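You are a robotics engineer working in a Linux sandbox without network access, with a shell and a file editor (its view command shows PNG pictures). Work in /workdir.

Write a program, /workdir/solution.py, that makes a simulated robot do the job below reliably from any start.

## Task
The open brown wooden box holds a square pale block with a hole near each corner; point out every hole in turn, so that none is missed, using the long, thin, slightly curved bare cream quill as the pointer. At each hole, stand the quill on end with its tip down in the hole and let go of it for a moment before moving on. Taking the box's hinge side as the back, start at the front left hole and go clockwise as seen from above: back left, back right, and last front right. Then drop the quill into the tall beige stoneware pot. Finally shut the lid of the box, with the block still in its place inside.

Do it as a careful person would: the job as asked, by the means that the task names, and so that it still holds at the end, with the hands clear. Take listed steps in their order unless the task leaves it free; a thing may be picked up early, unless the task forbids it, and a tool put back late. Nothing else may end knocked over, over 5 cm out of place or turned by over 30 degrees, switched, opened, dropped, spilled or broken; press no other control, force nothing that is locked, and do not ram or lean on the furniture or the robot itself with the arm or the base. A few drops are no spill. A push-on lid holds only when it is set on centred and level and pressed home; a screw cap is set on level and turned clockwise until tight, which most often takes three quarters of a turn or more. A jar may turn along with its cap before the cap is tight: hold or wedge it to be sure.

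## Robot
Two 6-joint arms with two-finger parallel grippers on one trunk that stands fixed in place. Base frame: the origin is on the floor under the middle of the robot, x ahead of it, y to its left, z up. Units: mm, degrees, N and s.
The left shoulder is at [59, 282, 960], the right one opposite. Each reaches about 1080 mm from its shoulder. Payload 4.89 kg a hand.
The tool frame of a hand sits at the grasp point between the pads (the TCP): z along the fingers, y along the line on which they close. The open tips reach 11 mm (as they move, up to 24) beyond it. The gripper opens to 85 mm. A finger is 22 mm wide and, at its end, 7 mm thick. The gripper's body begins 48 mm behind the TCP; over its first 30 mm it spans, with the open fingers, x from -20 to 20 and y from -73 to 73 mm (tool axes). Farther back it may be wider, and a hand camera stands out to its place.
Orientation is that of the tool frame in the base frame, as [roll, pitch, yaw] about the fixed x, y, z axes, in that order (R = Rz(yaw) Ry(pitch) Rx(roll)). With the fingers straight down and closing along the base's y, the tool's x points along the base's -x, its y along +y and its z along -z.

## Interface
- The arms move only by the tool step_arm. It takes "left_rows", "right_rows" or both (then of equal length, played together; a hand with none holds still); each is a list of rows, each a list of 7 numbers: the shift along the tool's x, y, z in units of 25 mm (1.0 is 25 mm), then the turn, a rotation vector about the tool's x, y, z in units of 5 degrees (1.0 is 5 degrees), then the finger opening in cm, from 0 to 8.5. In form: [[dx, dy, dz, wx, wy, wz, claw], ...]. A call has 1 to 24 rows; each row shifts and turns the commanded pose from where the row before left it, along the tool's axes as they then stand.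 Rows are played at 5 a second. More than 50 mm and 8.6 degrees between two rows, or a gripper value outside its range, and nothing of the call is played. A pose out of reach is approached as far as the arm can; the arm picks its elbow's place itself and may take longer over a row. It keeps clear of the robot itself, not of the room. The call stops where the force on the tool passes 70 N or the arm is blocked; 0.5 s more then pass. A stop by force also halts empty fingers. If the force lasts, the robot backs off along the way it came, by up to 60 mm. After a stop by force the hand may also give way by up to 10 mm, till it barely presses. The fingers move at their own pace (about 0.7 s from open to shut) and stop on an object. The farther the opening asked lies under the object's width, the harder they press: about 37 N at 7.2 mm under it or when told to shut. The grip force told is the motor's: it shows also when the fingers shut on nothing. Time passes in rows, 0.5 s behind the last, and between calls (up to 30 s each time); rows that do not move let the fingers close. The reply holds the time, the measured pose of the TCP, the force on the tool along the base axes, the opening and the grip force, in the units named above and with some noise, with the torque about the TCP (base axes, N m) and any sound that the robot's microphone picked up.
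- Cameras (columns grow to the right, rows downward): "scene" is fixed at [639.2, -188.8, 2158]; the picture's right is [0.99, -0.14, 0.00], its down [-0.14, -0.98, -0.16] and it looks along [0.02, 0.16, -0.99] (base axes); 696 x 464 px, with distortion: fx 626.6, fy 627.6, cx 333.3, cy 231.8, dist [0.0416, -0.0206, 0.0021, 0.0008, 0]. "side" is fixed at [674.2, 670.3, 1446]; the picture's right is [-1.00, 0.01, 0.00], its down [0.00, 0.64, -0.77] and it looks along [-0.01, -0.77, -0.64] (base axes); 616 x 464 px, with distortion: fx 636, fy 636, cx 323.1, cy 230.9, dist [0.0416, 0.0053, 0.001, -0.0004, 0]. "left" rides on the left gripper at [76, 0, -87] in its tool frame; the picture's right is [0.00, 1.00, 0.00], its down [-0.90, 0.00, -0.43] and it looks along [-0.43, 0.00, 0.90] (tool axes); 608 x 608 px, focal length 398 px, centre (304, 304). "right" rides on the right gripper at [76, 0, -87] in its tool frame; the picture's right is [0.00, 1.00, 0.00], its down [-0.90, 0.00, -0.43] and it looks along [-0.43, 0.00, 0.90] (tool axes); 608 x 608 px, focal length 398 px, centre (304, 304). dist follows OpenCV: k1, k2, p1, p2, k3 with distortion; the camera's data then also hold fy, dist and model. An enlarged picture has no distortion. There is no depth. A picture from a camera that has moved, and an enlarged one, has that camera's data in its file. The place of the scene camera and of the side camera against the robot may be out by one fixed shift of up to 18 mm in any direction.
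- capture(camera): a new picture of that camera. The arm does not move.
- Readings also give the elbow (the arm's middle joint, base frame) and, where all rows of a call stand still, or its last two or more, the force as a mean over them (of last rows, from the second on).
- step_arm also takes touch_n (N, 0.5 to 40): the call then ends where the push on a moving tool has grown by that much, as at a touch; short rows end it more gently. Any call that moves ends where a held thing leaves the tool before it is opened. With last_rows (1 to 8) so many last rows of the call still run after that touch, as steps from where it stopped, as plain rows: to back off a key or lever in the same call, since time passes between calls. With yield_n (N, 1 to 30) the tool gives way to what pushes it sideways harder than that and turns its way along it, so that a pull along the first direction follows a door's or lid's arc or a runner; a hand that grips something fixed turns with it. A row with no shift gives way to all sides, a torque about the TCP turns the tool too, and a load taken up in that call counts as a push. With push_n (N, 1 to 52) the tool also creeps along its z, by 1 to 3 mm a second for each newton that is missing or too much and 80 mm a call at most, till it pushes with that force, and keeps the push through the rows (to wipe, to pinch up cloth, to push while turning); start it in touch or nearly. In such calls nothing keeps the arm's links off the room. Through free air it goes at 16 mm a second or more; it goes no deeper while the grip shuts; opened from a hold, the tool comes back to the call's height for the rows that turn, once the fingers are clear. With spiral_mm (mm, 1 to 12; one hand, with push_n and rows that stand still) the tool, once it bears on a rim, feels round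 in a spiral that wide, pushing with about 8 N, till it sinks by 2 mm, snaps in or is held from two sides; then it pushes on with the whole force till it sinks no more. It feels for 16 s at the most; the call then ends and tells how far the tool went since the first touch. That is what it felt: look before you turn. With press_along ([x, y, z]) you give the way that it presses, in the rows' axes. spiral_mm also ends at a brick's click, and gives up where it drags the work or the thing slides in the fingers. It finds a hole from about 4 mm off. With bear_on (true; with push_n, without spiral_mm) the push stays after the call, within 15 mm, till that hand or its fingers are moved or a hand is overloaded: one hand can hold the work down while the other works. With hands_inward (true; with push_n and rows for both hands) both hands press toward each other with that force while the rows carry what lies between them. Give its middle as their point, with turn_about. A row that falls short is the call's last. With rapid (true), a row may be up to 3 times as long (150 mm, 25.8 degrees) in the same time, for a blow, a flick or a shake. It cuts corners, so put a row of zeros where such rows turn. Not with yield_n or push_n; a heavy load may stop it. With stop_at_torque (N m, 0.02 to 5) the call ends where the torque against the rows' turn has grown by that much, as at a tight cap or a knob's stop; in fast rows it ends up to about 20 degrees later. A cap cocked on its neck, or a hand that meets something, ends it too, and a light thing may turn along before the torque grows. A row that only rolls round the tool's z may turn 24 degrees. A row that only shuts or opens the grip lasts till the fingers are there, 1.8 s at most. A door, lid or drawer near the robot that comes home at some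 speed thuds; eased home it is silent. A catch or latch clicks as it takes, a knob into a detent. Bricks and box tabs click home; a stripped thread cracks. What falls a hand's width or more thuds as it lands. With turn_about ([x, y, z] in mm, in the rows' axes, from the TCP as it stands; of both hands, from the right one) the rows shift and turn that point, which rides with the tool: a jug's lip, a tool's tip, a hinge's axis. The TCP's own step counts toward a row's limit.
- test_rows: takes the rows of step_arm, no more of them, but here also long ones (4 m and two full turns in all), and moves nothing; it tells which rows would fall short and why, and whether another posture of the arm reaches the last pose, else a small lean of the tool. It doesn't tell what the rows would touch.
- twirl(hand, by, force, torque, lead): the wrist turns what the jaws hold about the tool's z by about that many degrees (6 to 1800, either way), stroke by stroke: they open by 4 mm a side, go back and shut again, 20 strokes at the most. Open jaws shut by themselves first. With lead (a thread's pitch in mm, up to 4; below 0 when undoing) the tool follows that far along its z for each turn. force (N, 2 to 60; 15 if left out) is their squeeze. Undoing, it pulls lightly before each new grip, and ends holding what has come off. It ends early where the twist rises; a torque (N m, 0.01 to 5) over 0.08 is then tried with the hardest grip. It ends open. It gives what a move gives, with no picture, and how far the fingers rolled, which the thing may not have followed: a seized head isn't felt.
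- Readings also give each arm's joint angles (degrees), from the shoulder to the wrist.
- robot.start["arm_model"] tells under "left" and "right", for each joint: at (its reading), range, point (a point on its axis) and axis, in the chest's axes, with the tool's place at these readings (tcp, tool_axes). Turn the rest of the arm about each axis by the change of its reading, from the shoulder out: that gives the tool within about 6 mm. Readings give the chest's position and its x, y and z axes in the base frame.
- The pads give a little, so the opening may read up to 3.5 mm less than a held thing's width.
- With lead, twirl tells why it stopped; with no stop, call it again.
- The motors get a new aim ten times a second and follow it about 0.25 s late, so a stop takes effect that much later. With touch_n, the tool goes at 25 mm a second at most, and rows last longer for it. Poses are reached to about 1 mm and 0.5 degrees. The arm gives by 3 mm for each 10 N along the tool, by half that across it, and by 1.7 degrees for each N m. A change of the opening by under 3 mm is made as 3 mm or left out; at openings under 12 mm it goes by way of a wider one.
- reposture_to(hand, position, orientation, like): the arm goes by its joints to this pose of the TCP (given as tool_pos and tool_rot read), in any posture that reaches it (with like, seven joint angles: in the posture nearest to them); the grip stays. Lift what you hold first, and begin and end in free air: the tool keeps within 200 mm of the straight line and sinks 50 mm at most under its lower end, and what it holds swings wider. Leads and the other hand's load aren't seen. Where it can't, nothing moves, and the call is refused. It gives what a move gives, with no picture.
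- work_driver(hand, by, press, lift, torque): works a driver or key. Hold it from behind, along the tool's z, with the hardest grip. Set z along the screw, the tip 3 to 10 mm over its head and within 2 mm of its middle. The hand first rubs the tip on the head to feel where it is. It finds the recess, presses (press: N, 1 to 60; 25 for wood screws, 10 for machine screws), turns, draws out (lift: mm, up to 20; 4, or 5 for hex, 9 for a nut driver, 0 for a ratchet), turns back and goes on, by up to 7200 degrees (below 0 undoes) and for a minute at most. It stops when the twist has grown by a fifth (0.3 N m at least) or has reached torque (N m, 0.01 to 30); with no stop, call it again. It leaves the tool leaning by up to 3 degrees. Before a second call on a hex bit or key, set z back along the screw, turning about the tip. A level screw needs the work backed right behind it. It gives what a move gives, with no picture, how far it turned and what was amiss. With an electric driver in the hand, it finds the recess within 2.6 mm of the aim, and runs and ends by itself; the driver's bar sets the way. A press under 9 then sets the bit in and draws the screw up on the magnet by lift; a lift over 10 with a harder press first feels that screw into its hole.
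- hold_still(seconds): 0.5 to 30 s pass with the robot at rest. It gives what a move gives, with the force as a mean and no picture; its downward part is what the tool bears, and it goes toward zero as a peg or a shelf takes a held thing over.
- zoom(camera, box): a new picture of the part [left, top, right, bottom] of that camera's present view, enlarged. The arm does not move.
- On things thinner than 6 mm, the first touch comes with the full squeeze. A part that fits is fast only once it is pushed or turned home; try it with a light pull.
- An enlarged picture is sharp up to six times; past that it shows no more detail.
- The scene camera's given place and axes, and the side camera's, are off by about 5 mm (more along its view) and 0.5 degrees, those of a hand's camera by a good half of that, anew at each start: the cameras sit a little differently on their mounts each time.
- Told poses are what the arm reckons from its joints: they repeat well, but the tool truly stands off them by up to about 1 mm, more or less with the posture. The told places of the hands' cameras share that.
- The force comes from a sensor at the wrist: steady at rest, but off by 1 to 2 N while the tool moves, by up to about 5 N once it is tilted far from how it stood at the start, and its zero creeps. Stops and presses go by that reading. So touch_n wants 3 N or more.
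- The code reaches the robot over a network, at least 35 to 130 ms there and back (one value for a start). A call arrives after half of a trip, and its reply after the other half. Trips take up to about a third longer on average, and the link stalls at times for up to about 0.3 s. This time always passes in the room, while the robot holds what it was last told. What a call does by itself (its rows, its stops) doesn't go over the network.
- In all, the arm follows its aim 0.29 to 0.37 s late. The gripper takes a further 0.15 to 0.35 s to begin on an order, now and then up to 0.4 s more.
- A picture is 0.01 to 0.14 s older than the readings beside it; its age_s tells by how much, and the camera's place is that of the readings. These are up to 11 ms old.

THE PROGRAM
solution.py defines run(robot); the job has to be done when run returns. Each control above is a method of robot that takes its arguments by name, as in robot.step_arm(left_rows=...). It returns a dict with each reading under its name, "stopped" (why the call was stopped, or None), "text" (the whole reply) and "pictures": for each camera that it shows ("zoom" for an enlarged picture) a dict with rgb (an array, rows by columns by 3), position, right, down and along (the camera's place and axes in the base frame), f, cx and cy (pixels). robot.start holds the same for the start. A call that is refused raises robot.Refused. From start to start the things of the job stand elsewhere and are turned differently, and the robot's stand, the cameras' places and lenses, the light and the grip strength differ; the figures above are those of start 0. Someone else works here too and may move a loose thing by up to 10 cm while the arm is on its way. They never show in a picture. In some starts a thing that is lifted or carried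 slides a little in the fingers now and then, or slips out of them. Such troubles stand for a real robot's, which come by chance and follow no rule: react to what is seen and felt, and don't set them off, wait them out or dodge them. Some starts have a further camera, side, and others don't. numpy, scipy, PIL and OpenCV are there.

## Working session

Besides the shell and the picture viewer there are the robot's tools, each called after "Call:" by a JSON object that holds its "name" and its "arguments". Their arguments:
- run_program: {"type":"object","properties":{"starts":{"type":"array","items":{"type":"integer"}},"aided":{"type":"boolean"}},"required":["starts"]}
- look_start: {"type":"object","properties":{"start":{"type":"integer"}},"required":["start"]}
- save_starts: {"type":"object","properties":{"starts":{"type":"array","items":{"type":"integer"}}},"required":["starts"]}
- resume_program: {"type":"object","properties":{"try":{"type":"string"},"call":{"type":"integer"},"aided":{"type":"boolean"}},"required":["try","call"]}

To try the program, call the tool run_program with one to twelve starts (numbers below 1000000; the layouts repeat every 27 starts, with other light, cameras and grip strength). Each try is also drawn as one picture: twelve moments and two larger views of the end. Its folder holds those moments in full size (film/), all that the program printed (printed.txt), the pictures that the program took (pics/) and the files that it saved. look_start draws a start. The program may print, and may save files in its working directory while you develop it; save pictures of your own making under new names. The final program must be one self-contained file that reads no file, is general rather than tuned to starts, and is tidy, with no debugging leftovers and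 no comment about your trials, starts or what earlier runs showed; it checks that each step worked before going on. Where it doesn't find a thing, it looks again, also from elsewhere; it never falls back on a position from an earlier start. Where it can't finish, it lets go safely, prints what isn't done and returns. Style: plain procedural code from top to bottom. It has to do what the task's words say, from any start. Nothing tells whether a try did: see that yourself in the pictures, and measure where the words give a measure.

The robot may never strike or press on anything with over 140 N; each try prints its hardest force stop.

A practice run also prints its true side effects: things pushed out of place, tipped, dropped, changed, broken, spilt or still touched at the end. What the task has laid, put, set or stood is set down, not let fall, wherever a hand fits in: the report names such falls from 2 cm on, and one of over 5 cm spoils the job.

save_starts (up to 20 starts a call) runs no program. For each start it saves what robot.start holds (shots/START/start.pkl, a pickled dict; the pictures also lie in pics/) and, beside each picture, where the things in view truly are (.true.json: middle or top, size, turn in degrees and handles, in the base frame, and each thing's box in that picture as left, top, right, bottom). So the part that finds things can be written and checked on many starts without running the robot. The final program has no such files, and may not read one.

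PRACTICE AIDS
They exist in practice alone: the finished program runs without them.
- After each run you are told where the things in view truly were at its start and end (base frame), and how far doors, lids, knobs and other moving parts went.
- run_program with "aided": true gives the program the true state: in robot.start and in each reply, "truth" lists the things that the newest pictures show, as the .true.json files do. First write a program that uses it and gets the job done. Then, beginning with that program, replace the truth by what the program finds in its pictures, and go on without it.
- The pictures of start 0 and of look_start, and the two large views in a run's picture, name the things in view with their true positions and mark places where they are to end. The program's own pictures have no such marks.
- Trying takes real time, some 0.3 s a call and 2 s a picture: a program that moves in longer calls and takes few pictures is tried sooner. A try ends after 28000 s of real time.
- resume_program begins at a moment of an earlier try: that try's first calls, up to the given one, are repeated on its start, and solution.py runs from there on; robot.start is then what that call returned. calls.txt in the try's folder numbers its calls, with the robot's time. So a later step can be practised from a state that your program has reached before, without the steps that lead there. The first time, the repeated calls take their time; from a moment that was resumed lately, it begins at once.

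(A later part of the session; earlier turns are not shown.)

```bash
cd /workdir; cat dev/p1_motion.py dev/p2_cam.py
```

```text
"""Point out the block's four holes with the quill, drop the quill into the pot and shut the box.

One hand works while the other one watches with its camera. Lengths are in mm, angles in degrees.
"""
import itertools
from types import SimpleNamespace

import cv2
import numpy as np
from scipy import ndimage, optimize
from scipy.spatial.transform import Rotation

UP = np.array([0.0, 0.0, 1.0])
HANDS = ("left", "right")
OTHER = {"left": "right", "right": "left"}

# The things. Their own frames have x towards the hinge, y to the left and z up from the table.
BENCH_HEIGHT = 760.0
BOX_HALF, BOX_HEIGHT, BOX_WALL = np.array([45.0, 75.0]), 70.0, 6.0
HINGE, LID_LENGTH, LID_THICKNESS = np.array([47.0, 0.0, 71.0]), 98.0, 6.0
KNOB, LID_UPRIGHT, LID_BACK = np.array([-82.7, 0.0, 20.0]), 92.0, 105.0
BLOCK_HALF, BLOCK_TOP = 32.0, 23.2
HOLE_RADIUS, HOLE_DEPTH = 2.88, 12.0
HOLE_NAMES = ("front left", "back left", "back right", "front right")
HOLES = 19.0 * np.array([[-1, 1, 0], [1, 1, 0], [1, -1, 0], [-1, -1, 0]])
POT_RADIUS, POT_MOUTH, POT_HEIGHT = 42.0, 32.0, 125.0

# How far the clear part of the bench reaches before and behind the box's middle, and where the heap of feathers begins.
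FREE_STRIP, CLUTTER = np.array([-115.0, 70.0]), 170.0

# The quill's middle line: x runs from its tip to its cut end, y along its bow.
QUILL_LENGTH = 120.0
QUILL_X = [0, 1.5, 3, 10, 30, 51, 64, 80, 94, 108, 115, 120]
QUILL_BOW = [0, 0.1, 0.15, 0.5, 1.5, 2.6, 3.0, 2.8, 2.2, 1.4, 0.8, 0]
QUILL_RADIUS = [1.1, 1.6, 1.9, 2.0, 2.1, 2.05, 2.0, 1.85, 1.7, 1.55, 1.45, 1.15]

# The hand, in its tool frame.
FINGER_END, FINGER_HALF = 24.0, 11.0
PADS = [-FINGER_HALF, -2, -14], [FINGER_HALF, 2, FINGER_END]
LENS = np.array([76.0, 0.0, -87.0])
LENS_AXES = np.array([[0, -0.9021, -0.4315], [1, 0, 0], [0, -0.4315, 0.9021]])

# How the quill is held, how high over the block its tip is carried, and where it feels for a hole.
GRIP_STATION, GRIP_DEPTH, PICK_OPENING, GRIP_OPENING = 100.0, 13.0, 14.0, 28.0
SKIM, HOVER = 16.0, 106.0
ASIDES = 1.5 * np.array([[0, 0, 0], [0, -1, 0], [0, 1, 0], [-1, 0, 0], [1, 0, 0], [0, 0, 0], [0, -2, 0], [0, 2, 0]])

# A quill that lies on the block: how far behind the box's middle the hand fits in, with what tilt and opening.
NOOK, NOOK_TILT, NOOK_OPENING = 9.5, 8.0, 7.0

# Where the cameras go to look over the bench: hand, x, y, how far ahead it looks, roll.
LOOKOUTS = (("left", 780, 130, 0, 90), ("right", 780, -130, 0, -90), ("right", 780, -250, 0, 90),
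            ("left", 780, 130, 0, -90), ("left", 720, 250, 120, 0), ("right", 720, -250, 120, 0),
            ("right", 640, -60, 60, 0), ("left", 640, 60, 60, 0))

# What the program knows at the moment; begin() sets it up.
S = SimpleNamespace()


class Trouble(Exception):
    """A step didn't work."""


SLIPPED, SHIFTED, MISSED = "the quill has left the fingers", "the quill has shifted", "the fingers missed the quill"


# ---------------------------------------------------------------- geometry

def norm(v):
    return np.linalg.norm(v, axis=-1)


def unit(v):
    v = np.asarray(v, float)
    return v / norm(v)[..., None]


def turn(vector):
    return Rotation.from_rotvec(np.asarray(vector, float), degrees=True).as_matrix()


def turn_between(a, b):
    """Rotation vector from orientation a to orientation b, in a's axes."""
    return Rotation.from_matrix(a.T @ b).as_rotvec(degrees=True)


def axes(z, x):
    z = unit(z)
    x = unit(x - z * np.dot(x, z))
    return np.column_stack([x, np.cross(z, x), z])


def place(frame, points):
    return frame[0] + np.asarray(points, float) @ frame[1].T


def local(frame, points):
    return (np.asarray(points, float) - frame[0]) @ frame[1]


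def compose(outer, inner):
    return place(outer, inner[0]), outer[1] @ inner[1]


def inverse(frame):
    return -frame[0] @ frame[1], frame[1].T


def shifted(frame, shift):
    return frame[0] + shift, frame[1]


def quill_line(x):
    x = np.asarray(x, float)
    return np.stack([x, np.interp(x, QUILL_X, QUILL_BOW), 0 * x], -1)


def tangent(quill, station):
    """The quill's direction at the station, away from its tip."""
    return unit(np.diff(place(quill, quill_line([max(station - 8, 0), station + 8])), axis=0)[0])


def level(heading):
    return np.array([np.cos(np.radians(heading)), np.sin(np.radians(heading)), 0.0])


def heading_of(direction):
    return np.degrees(np.arctan2(direction[1], direction[0]))


def lid_frame(angle, box=None):
    """Origin on the hinge; the lid runs along -x and its outer face looks along z."""
    return compose(box or S.box, (HINGE, turn([0, angle, 0])))


# ---------------------------------------------------------------- kinematics

def read_arm(start, hand):
    model = start["arm_model"][hand]
    point, axis, tcp = (np.array(model[key], float) for key in ("point", "axis", "tcp"))
    wrist = point[5] + axis[5] * np.dot(tcp - point[5], axis[5])
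    links = [norm(v - axis[1] * np.dot(v, axis[1]))
             for v in (point[3] - point[1], point[4] - point[3], wrist - point[4])]
    return SimpleNamespace(sign=np.sign(axis[0][2]), base=point[0] + start["chest position"],
                           offset=np.dot(wrist - point[0], axis[1]), links=links, tool=norm(tcp - wrist),
                           limits=np.array(model["range"], float)[[0, 1, 3, 4, 5, 6]])


def skeleton(hand, joints):
    """The tool's pose, and the arm's side direction, elbow, forearm end and wrist."""
    arm, q = S.arms[hand], np.radians(joints)
    ahead = np.array([np.cos(q[0]), arm.sign * np.sin(q[0]), 0])
    side = np.array([-ahead[1], ahead[0], 0])
    pitches = np.array([q[1], q[1] + q[2], q[1] + q[2] - q[3] + np.pi / 2, q[1] + q[2] - q[3]])
    upper, fore, link, back = np.outer(np.sin(pitches), ahead) + np.outer(np.cos(pitches), UP)
    elbow = arm.base + arm.links[0] * upper
    end = elbow + arm.links[1] * fore
    wrist = end + arm.links[2] * link + arm.offset * side
    z = arm.sign * np.cos(q[4]) * side - np.sin(q[4]) * back
    across = -arm.sign * np.cos(q[4]) * back - np.sin(q[4]) * side
    cos, sin = np.cos(q[5]), arm.sign * np.sin(q[5])
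    orientation = np.column_stack([-link * cos - across * sin, link * sin - across * cos, z])
    return (wrist + arm.tool * z, orientation), side, elbow, end, wrist


def solve_arm(hand, pose):
    """Joint angles for a pose of the tool, or None where it lies beyond easy reach."""
    arm, (position, orientation) = S.arms[hand], pose
    z = orientation[:, 2]
    wrist = position - arm.tool * z - arm.base
    if norm(wrist[:2]) < 250:
        return None
    heading = np.arctan2(wrist[1], wrist[0]) - np.arcsin(arm.offset / norm(wrist[:2]))
    ahead = np.array([np.cos(heading), np.sin(heading), 0])
    side = np.array([-ahead[1], ahead[0], 0])
    pitch = np.arctan2(-z @ ahead, -z[2])
    link = np.cos(pitch) * ahead - np.sin(pitch) * UP
    end = wrist - arm.links[2] * link
    a, b = arm.links[:2]
    cos = ((end @ ahead) ** 2 + end[2] ** 2 - a * a - b * b) / (2 * a * b)
    if abs(cos) > 1:
        return None
    elbow = np.arccos(cos)
    shoulder = np.arctan2(end @ ahead, end[2]) - np.arctan2(b * np.sin(elbow), a + b * cos)
    roll = np.arctan2(link @ orientation[:, 1], -link @ orientation[:, 0])
    joints = np.degrees([arm.sign * heading, shoulder, elbow, shoulder + elbow - pitch,
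                         np.arccos(np.clip(arm.sign * z @ side, -1, 1)), arm.sign * roll])
    inside = np.all(joints > arm.limits[:, 0] + 4) and np.all(joints < arm.limits[:, 1] - 4)
    return joints if inside and joints[2] > 10 and 15 < joints[4] < 165 else None


def pose_of(hand):
    angles = S.reading[hand + "_tool_rot"]
    return np.array(S.reading[hand + "_tool_pos"], float), Rotation.from_euler("xyz", angles, degrees=True).as_matrix()


def nearest_hands(point):
    return sorted(HANDS, key=lambda hand: norm(S.arms[hand].base - point))


def joints_of(hand):
    return np.array(S.reading[hand + "_joint angles"], float)[[0, 1, 3, 4, 5, 6]]


# ---------------------------------------------------------------- clearance

def hand_balls(opening):
    """Balls (x, y, z, radius) in the tool frame that cover the fingers, the camera and the wrist."""
    end = FINGER_END - 13 * (opening / 85) ** 3
    pad, knuckle = opening / 2 + 4, 52 + 0.13 * opening
    finger = [[x, pad, end - z, 6] for x in (-6, 6) for z in (5, 15, 25)]
    finger += [[0, pad + 8, end - 38, 15], [0, (pad + 8 + knuckle) / 2, end - 58, 17], [0, knuckle, end - 82, 16],
               [0, 22, -70, 26]]
    finger = np.array(finger, float)
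    body = [[0, 0, -z, 42] for z in (105, 135, 165, 195)] + [[0, 0, -242, 52], [0, 0, -270, 46]]
    return np.vstack([finger, finger * [1, -1, 1, 1], body, [[-46, 0, -95, 34], [55, 0, -112, 20], [84, 0, -99, 32]]])


def arm_balls(hand, joints, opening):
    pose, side, elbow, end, wrist = skeleton(hand, joints)
    arm = S.arms[hand]
    balls = hand_balls(opening)
    balls[:, :3] = place(pose, balls[:, :3])
    inward = side * arm.offset
    for a, b, count, radius in ((wrist, end + inward, 3, 48), (end + 1.1 * inward, end - 0.1 * inward, 4, 54),
                                (end, elbow, 8, 52), (elbow + inward, arm.base + inward, 6, 70)):
        balls = np.vstack([balls, np.column_stack([np.linspace(a, b, count), np.full(count, radius)])])
    return balls, pose


def quill_balls(quill):
    return np.column_stack([place(quill, quill_line(np.linspace(0, QUILL_LENGTH, 13))), np.full(13, 3.0)])


def slab_distance(frame, low, high, points):
    inside = local(frame, points)
    gap = np.maximum(np.array(low) - inside, inside - np.array(high))
    return norm(np.maximum(gap, 0)) + np.minimum(gap.max(1), 0)


def room_distance(points):
    """Distance of points from the box, its lid, the block and the pot."""
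    distance = np.full(len(points), 500.0)
    if S.box is not None:
        inside = local(S.box, points)
        wall = np.abs((np.abs(inside[:, :2]) - BOX_HALF + BOX_WALL / 2).max(1)) - BOX_WALL / 2
        gap = np.column_stack([wall, inside[:, 2] - BOX_HEIGHT])
        distance = norm(np.maximum(gap, 0)) + np.minimum(gap.max(1), 0)
        lid, half = lid_frame(S.lid), BOX_HALF[1]
        distance = np.minimum(distance, slab_distance(lid, [-LID_LENGTH, -half, 0], [0, half, LID_THICKNESS], points))
        distance = np.minimum(distance, slab_distance(lid, [-90, -8, 0], [-74, 8, 22], points))
        distance = np.minimum(distance, slab_distance(S.box, [*-BOX_HALF, 0], [*BOX_HALF, BOX_WALL], points))
        distance = np.minimum(distance, slab_distance(S.block, [-BLOCK_HALF] * 2 + [-20], [BLOCK_HALF] * 2 + [0], points))
    if S.pot is not None:
        radius = norm(points[:, :2] - S.pot[:2])
        gap = np.column_stack([np.maximum(radius - POT_RADIUS, POT_MOUTH - radius), points[:, 2] - S.pot[2]])
        distance = np.minimum(distance, norm(np.maximum(gap, 0)) + np.minimum(gap.max(1), 0))
    return distance


def ball_gap(a, b):
    return (norm(a[:, None, :3] - b[None, :, :3]) - a[:, None, 3] - b[None, :, 3]).min()


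def other_balls(hand):
    return arm_balls(OTHER[hand], joints_of(OTHER[hand]), S.opening[OTHER[hand]])[0]


def clearances(hand, joints, opening, others):
    """Free room towards the table, the things on it, the other arm and a standing quill."""
    balls, pose = arm_balls(hand, joints, opening)
    standing = 500.0 if S.standing is None else ball_gap(balls, quill_balls(S.standing))
    if S.holder == hand:
        balls = np.vstack([balls, quill_balls(compose(pose, S.grasp))])
    return np.array([(balls[:, 2] - balls[:, 3]).min() - S.table, (room_distance(balls[:, :3]) - balls[:, 3]).min(),
                     ball_gap(balls, others) if others is not None else 500.0, standing])


def is_free(hand, pose, opening, least, others=None):
    """Whether the pose is in reach and leaves at least these four clearances."""
    joints = solve_arm(hand, pose)
    return joints is not None and bool(np.all(clearances(hand, joints, opening, others) >= least))


# ---------------------------------------------------------------- moving

def play(hand, poses, rest=1, **options):
    """Send the hand through the poses. With touch_n it ends at a touch, and tells so; any other stop is trouble."""
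    rows, last = [], pose_of(hand)
    claw = S.opening[hand] / 10
    for pose in poses:
        shift, spin = local(last, pose[0]) / 25, turn_between(last[1], pose[1]) / 5
        rows.append([*shift.tolist(), *spin.tolist(), claw])
        last = pose
    rows += [[0.0] * 6 + [claw]] * rest
    force = np.array(S.reading[hand + "_force"])
    for first in range(0, len(rows), 24):
        try:
            S.reading = S.robot.step_arm(**{hand + "_rows": rows[first:first + 24]}, **options)
        except S.robot.Refused as refusal:
            raise Trouble("a move was refused (%s)" % refusal)
        stopped = S.reading["stopped"]
        if S.holder == hand and (not holds(hand) or "left the tool" in str(stopped)):
            LOG('LOST', hand, stopped, held_quill()[0] - S.block[0], held_quill()[1][:, 0])
            raise Trouble(SLIPPED)
        if stopped and "as much as was asked" in stopped:
            return True
        if stopped or "out of reach" in S.reading["text"]:
            raise Trouble(stopped or "a pose is out of reach")
        if norm(S.reading[hand + "_force"] - force) > options.get("touch_n", np.inf):
            return True
    return False


def holds(hand):
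    """Whether the fingers press on something as thin as the quill."""
    return S.reading[hand + "_grasp_force"] > 6 and 1.2 < S.reading[hand + "_gripper_width"] < 6


def line(a, b, step=30.0):
    spin = turn_between(a[1], b[1])
    count = int(max(norm(b[0] - a[0]) / step, norm(spin) / min(6, step / 2))) + 1
    return [(a[0] + (b[0] - a[0]) * t, a[1] @ turn(spin * t)) for t in np.arange(1, count + 1) / count]


def glide(hand, pose, step=30.0, **options):
    return play(hand, line(pose_of(hand), pose, step), **options)


def set_fingers(hand, opening):
    """Move the fingers, and wait till they are there or press on something."""
    if S.opening[hand] != opening:
        S.opening[hand] = float(opening)
        for _ in range(5):
            before = S.reading[hand + "_gripper_width"]
            play(hand, [], rest=4)
            width = S.reading[hand + "_gripper_width"]
            pressing = abs(width - before) < 0.6 and S.reading[hand + "_grasp_force"] > 2
            if pressing or opening > 12 and abs(width - opening) < 1.5:
                break


def swing(hand, a, b):
    """Poses from a to b: the point goes straight where it can, the turn follows the joints."""
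    qa, qb = solve_arm(hand, a), solve_arm(hand, b)
    qa = joints_of(hand) if qa is None else qa
    if qb is None:
        return None
    count = int(max(norm(b[0] - a[0]) / 28, np.abs(qb - qa).max() / 6)) + 1
    while True:
        times = np.arange(count + 1) / count
        joints = [qa + (qb - qa) * t for t in times]
        poses = [skeleton(hand, q)[0] for q in joints]
        direct = [(a[0] + (b[0] - a[0]) * t, pose[1]) for t, pose in zip(times, poses)]
        solved = [solve_arm(hand, pose) for pose in direct[1:]]
        if all(q is not None for q in solved) and np.abs(np.diff([qa] + solved, axis=0)).max() < 12:
            poses, joints = direct, [qa] + solved
        if all(norm(u[0] - v[0]) < 36 and norm(turn_between(u[1], v[1])) < 7 for u, v in zip(poses, poses[1:])):
            return list(zip(poses[1:], joints[1:]))
        count += 1 + count // 5


def raised(hand, pose, height):
    """The pose lifted, and drawn towards the shoulder as far as the reach asks."""
    home = unit((S.arms[hand].base - pose[0]) * [1, 1, 0])
    for back in range(0, 200, 20):
        candidate = shifted(pose, height * UP + back * home)
        if solve_arm(hand, candidate) is not None:
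            return candidate
    return pose


def route(hand, goal, by_home=False):
    """A free way to the goal, with more room to spare the farther it is from both ends; or None."""
    start, joints = pose_of(hand), solve_arm(hand, goal)
    if joints is None:
        return None
    others, opening = other_balls(hand), S.opening[hand]
    ends = [(pose[0], clearances(hand, q, opening, others)) for pose, q in ((start, joints_of(hand)), (goal, joints))]
    for first, last in ((0, 0), (0, 50), (50, 0), (50, 50), (0, 120), (120, 0), (120, 120), (190, 190)):
        stops = [start, raised(hand, start, first)][:1 + bool(first)] + [S.home[hand]] * by_home
        stops += [raised(hand, goal, last)] * bool(last) + [goal]
        legs = [swing(hand, a, b) for a, b in zip(stops, stops[1:])]
        if any(leg is None for leg in legs):
            continue
        path = [step for leg in legs for step in leg]
        for pose, q in path:
            need = np.array([55.0, 25.0, 25.0, 25.0])
            for position, room in ends:
                gone = np.array([norm(pose[0] - position)] + [norm((pose[0] - position)[:2])] * 3)
                need = np.minimum(need, np.minimum(room - 2, [55, 10, 15, 15]) + 0.2 * np.maximum(gone - 15, 0))
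            if np.any(clearances(hand, q, opening, others) < need):
                break
        else:
            return [pose for pose, _ in path]
    return None


def travel(hand, goal):
    """Go to the goal by a free way. Where the arms are in each other's way, empty hands go home first."""
    joints = solve_arm(hand, goal)
    if joints is None:
        raise Trouble("a pose is out of reach")
    for mover in (OTHER[hand], hand, OTHER[hand], None):
        if clearances(hand, joints, S.opening[hand], other_balls(hand))[2] > (12 if mover else 3):
            path = route(hand, goal) or (route(hand, goal, True) if mover is None or hand != S.holder else None)
            if path is not None:
                play(hand, path)
                return
        if mover not in (None, S.holder) and norm(pose_of(mover)[0] - S.home[mover][0]) > 20:
            play(mover, route(mover, S.home[mover]) or [])
    raise Trouble("no free way for the %s hand" % hand)


# ---------------------------------------------------------------- cameras

def view_of(picture, camera):
    if camera in HANDS:
        told = compose(pose_of(camera), (LENS, LENS_AXES))
    else:
        told = np.array(picture["position"], float), axes(picture["along"], np.array(picture["right"], float))
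    dist = picture.get("dist")
    arms = np.vstack([arm_balls(hand, joints_of(hand), S.opening[hand])[0] for hand in HANDS])
    return SimpleNamespace(rgb=np.asarray(picture["rgb"]), camera=camera, told=told, arms=arms,
                           dist=None if dist is None else np.array(dist),
                           focal=np.array([picture["f"], picture.get("fy") or picture["f"]]),
                           centre=np.array([picture["cx"], picture["cy"]]))


def lens_frame(view, mount=None):
    """The camera's pose with the error of its mount taken out."""
    mount = S.mount[view.camera] if mount is None else mount
    return compose(view.told, (mount[:3], turn(mount[3:])))


def project(view, points, frame=None):
    seen = local(frame or lens_frame(view), points)
    flat = seen[..., :2] / np.maximum(seen[..., 2:], 1)
    if view.dist is not None:
        k1, k2, p1, p2, k3 = view.dist
        x, y = np.clip(flat[..., 0], -1.2, 1.2), np.clip(flat[..., 1], -1.2, 1.2)
        r = x * x + y * y
        gain = 1 + r * (k1 + r * (k2 + r * k3))
        flat = np.stack([x * gain + 2 * p1 * x * y + p2 * (r + 2 * x * x),
                         y * gain + 2 * p2 * x * y + p1 * (r + 2 * y * y)], -1)
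    return flat * view.focal + view.centre - 0.5


def sample(image, pixels):
    pixels = pixels.astype(np.float32)
    return cv2.remap(image, pixels[..., 0], pixels[..., 1], cv2.INTER_LINEAR, borderValue=(np.nan,) * 4)


def smoothed(view, point, grain):
    """The picture with details finer than the grain (mm at that point) blurred away."""
    sigma = grain * view.focal[0] / norm(point - view.told[0])
    return cv2.GaussianBlur(view.rgb.astype(np.float32), (0, 0), max(sigma, 0.3))


def paleness(image):
    """High on cream, low on brown wood, and nearly blind to the wood's grain."""
    shade = np.log(image + 6)
    return shade[..., 1] - 0.8 * shade[..., 0]


def brightness(image):
    return np.log(image.mean(-1) + 8) / 2


def top_view(view, frame, half, step):
    """The picture redrawn on the frame's plane, with rows along its x, and the place of each pixel."""
    x, y = (np.arange(-h, h + step / 2, step) for h in half)
    grid = place(frame, np.stack(np.meshgrid(x, y, [0.0], indexing="ij"), -1)[:, :, 0])
    return sample(smoothed(view, frame[0], 0.45 * step), project(view, grid)), grid


def footprint(view, height):
    """The middle and half size of the part of the bench that the view shows at the height."""
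    x, y = np.meshgrid(np.arange(450, 1101, 25.0), np.arange(-700, 701, 25.0))
    points = np.column_stack([x.ravel(), y.ravel(), np.full(x.size, height)])
    pixels = project(view, points)
    points = points[np.all((pixels > 0) & (pixels < view.rgb.shape[1::-1]), 1)]
    if len(points) == 0:
        return (np.array([750.0, 0, height]), np.eye(3)), np.array([100.0, 100.0])
    return ((points.min(0) + points.max(0)) / 2, np.eye(3)), np.ptp(points, axis=0)[:2] / 2 + 25


def moved(image, shift):
    """At each pixel, the value found the given rows and columns farther on."""
    matrix = np.float32([[1, 0, shift[1]], [0, 1, shift[0]]])
    return cv2.warpAffine(image, matrix, image.shape[1::-1], flags=cv2.WARP_INVERSE_MAP | cv2.INTER_LINEAR,
                          borderMode=cv2.BORDER_REPLICATE)


def compass(count):
    angles = np.arange(count) * 2 * np.pi / count
    return np.column_stack([np.cos(angles), np.sin(angles)])


def peaks(score, count, apart, least):
    score, found = np.nan_to_num(score, nan=-9.0), []
    while len(found) < count and score.max() > least:
        i, j = np.unravel_index(score.argmax(), score.shape)
        found.append((i, j))
        score[max(i - apart, 0):i + apart + 1, max(j - apart, 0):j + apart + 1] = -9
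    return found


def look(camera):
    S.views[camera] = view_of(S.robot.capture(camera=camera)["pictures"][camera], camera)
    return S.views[camera]


def look_closely(camera, points, margin):
    """An enlarged picture of the points, with a margin in mm around them."""
    whole = S.views[camera]
    if camera in HANDS:
        whole = SimpleNamespace(**{**vars(whole), "told": compose(pose_of(camera), (LENS, LENS_AXES))})
    points = np.atleast_2d(points)
    pixels = project(whole, points)
    border = margin * whole.focal[0] / norm(points - whole.told[0]).min()
    size = np.array(whole.rgb.shape[1::-1], float)
    share = np.clip(((np.ptp(pixels, axis=0) + 2 * border) / size).max(), 1 / 6, 1)
    if share > 0.9:
        return look(camera)
    corner = np.clip((pixels.min(0) + pixels.max(0) - share * size) / 2, 0, size * (1 - share))
    box = [int(v) for v in (*corner, *(corner + share * size))]
    return view_of(S.robot.zoom(camera=camera, box=box)["pictures"]["zoom"], camera)


def viewing_pose(hand, eye, target, roll=0.0, others=None):
    """A free pose with the camera at the eye and the target in its picture, rolled about as asked; else None.

    With no roll the camera is on the robot's side of the fingers; 90 puts it on the arm's outer side.
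    """
    arm = S.arms[hand]
    inward = unit((arm.base - eye) * [1, 1, 0])
    for more, lean in sorted(itertools.product(range(-165, 181, 15), (0, 12, 24)), key=lambda c: abs(c[0]) + 2 * c[1]):
        aimed = axes(target - eye, -turn(arm.sign * (roll + more) * UP) @ inward)[:, [1, 0, 2]] * [-1, 1, 1]
        aimed = turn(lean * np.cross(UP, inward)) @ aimed
        pose = compose((eye, aimed), inverse((LENS, LENS_AXES)))
        seen = local((eye, aimed), target)
        if seen[1] < 0.06 * seen[2] and is_free(hand, pose, S.opening[hand], (60, 30, 25, 30), others):
            return pose
    return None


def begin(robot):
    """Read the arms' model and the first pictures; nothing is known yet of where the things are."""
    vars(S).clear()
    start = robot.start
    S.robot, S.reading = robot, start
    S.arms = {hand: read_arm(start, hand) for hand in HANDS}
    S.opening = {hand: 85.0 for hand in HANDS}
    S.home = {hand: (S.arms[hand].base + [410, -60 * S.arms[hand].sign, 170], turn([0, 180, 0])) for hand in HANDS}
    S.views = {camera: view_of(picture, camera) for camera, picture in start["pictures"].items()}
    S.mount = {camera: np.zeros(6) for camera in S.views}
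    S.sightings = []                                # holes as the hand cameras have seen them
    S.table, S.lid = BENCH_HEIGHT, LID_UPRIGHT      # first guesses, till they are measured
    S.box = S.block = S.pot = None                  # frames of the box and the block's top; the middle of the pot's mouth
    S.holder, S.grasp = None, None                  # the hand that holds the quill, and the quill's pose in it
    S.standing = S.hole = None                      # the standing quill's pose, and its hole
    S.worker = "left"                               # the hand that was last at the standing quill
    S.lost, S.misses = None, 0                      # where the quill was when it got away; grips missed in a row
    S.doubtful = S.unsure = False                   # whether the held, or the standing, quill has to be measured anew
    S.bias = {hand: np.zeros(3) for hand in HANDS}  # how far off their seen places the holes have been felt
```

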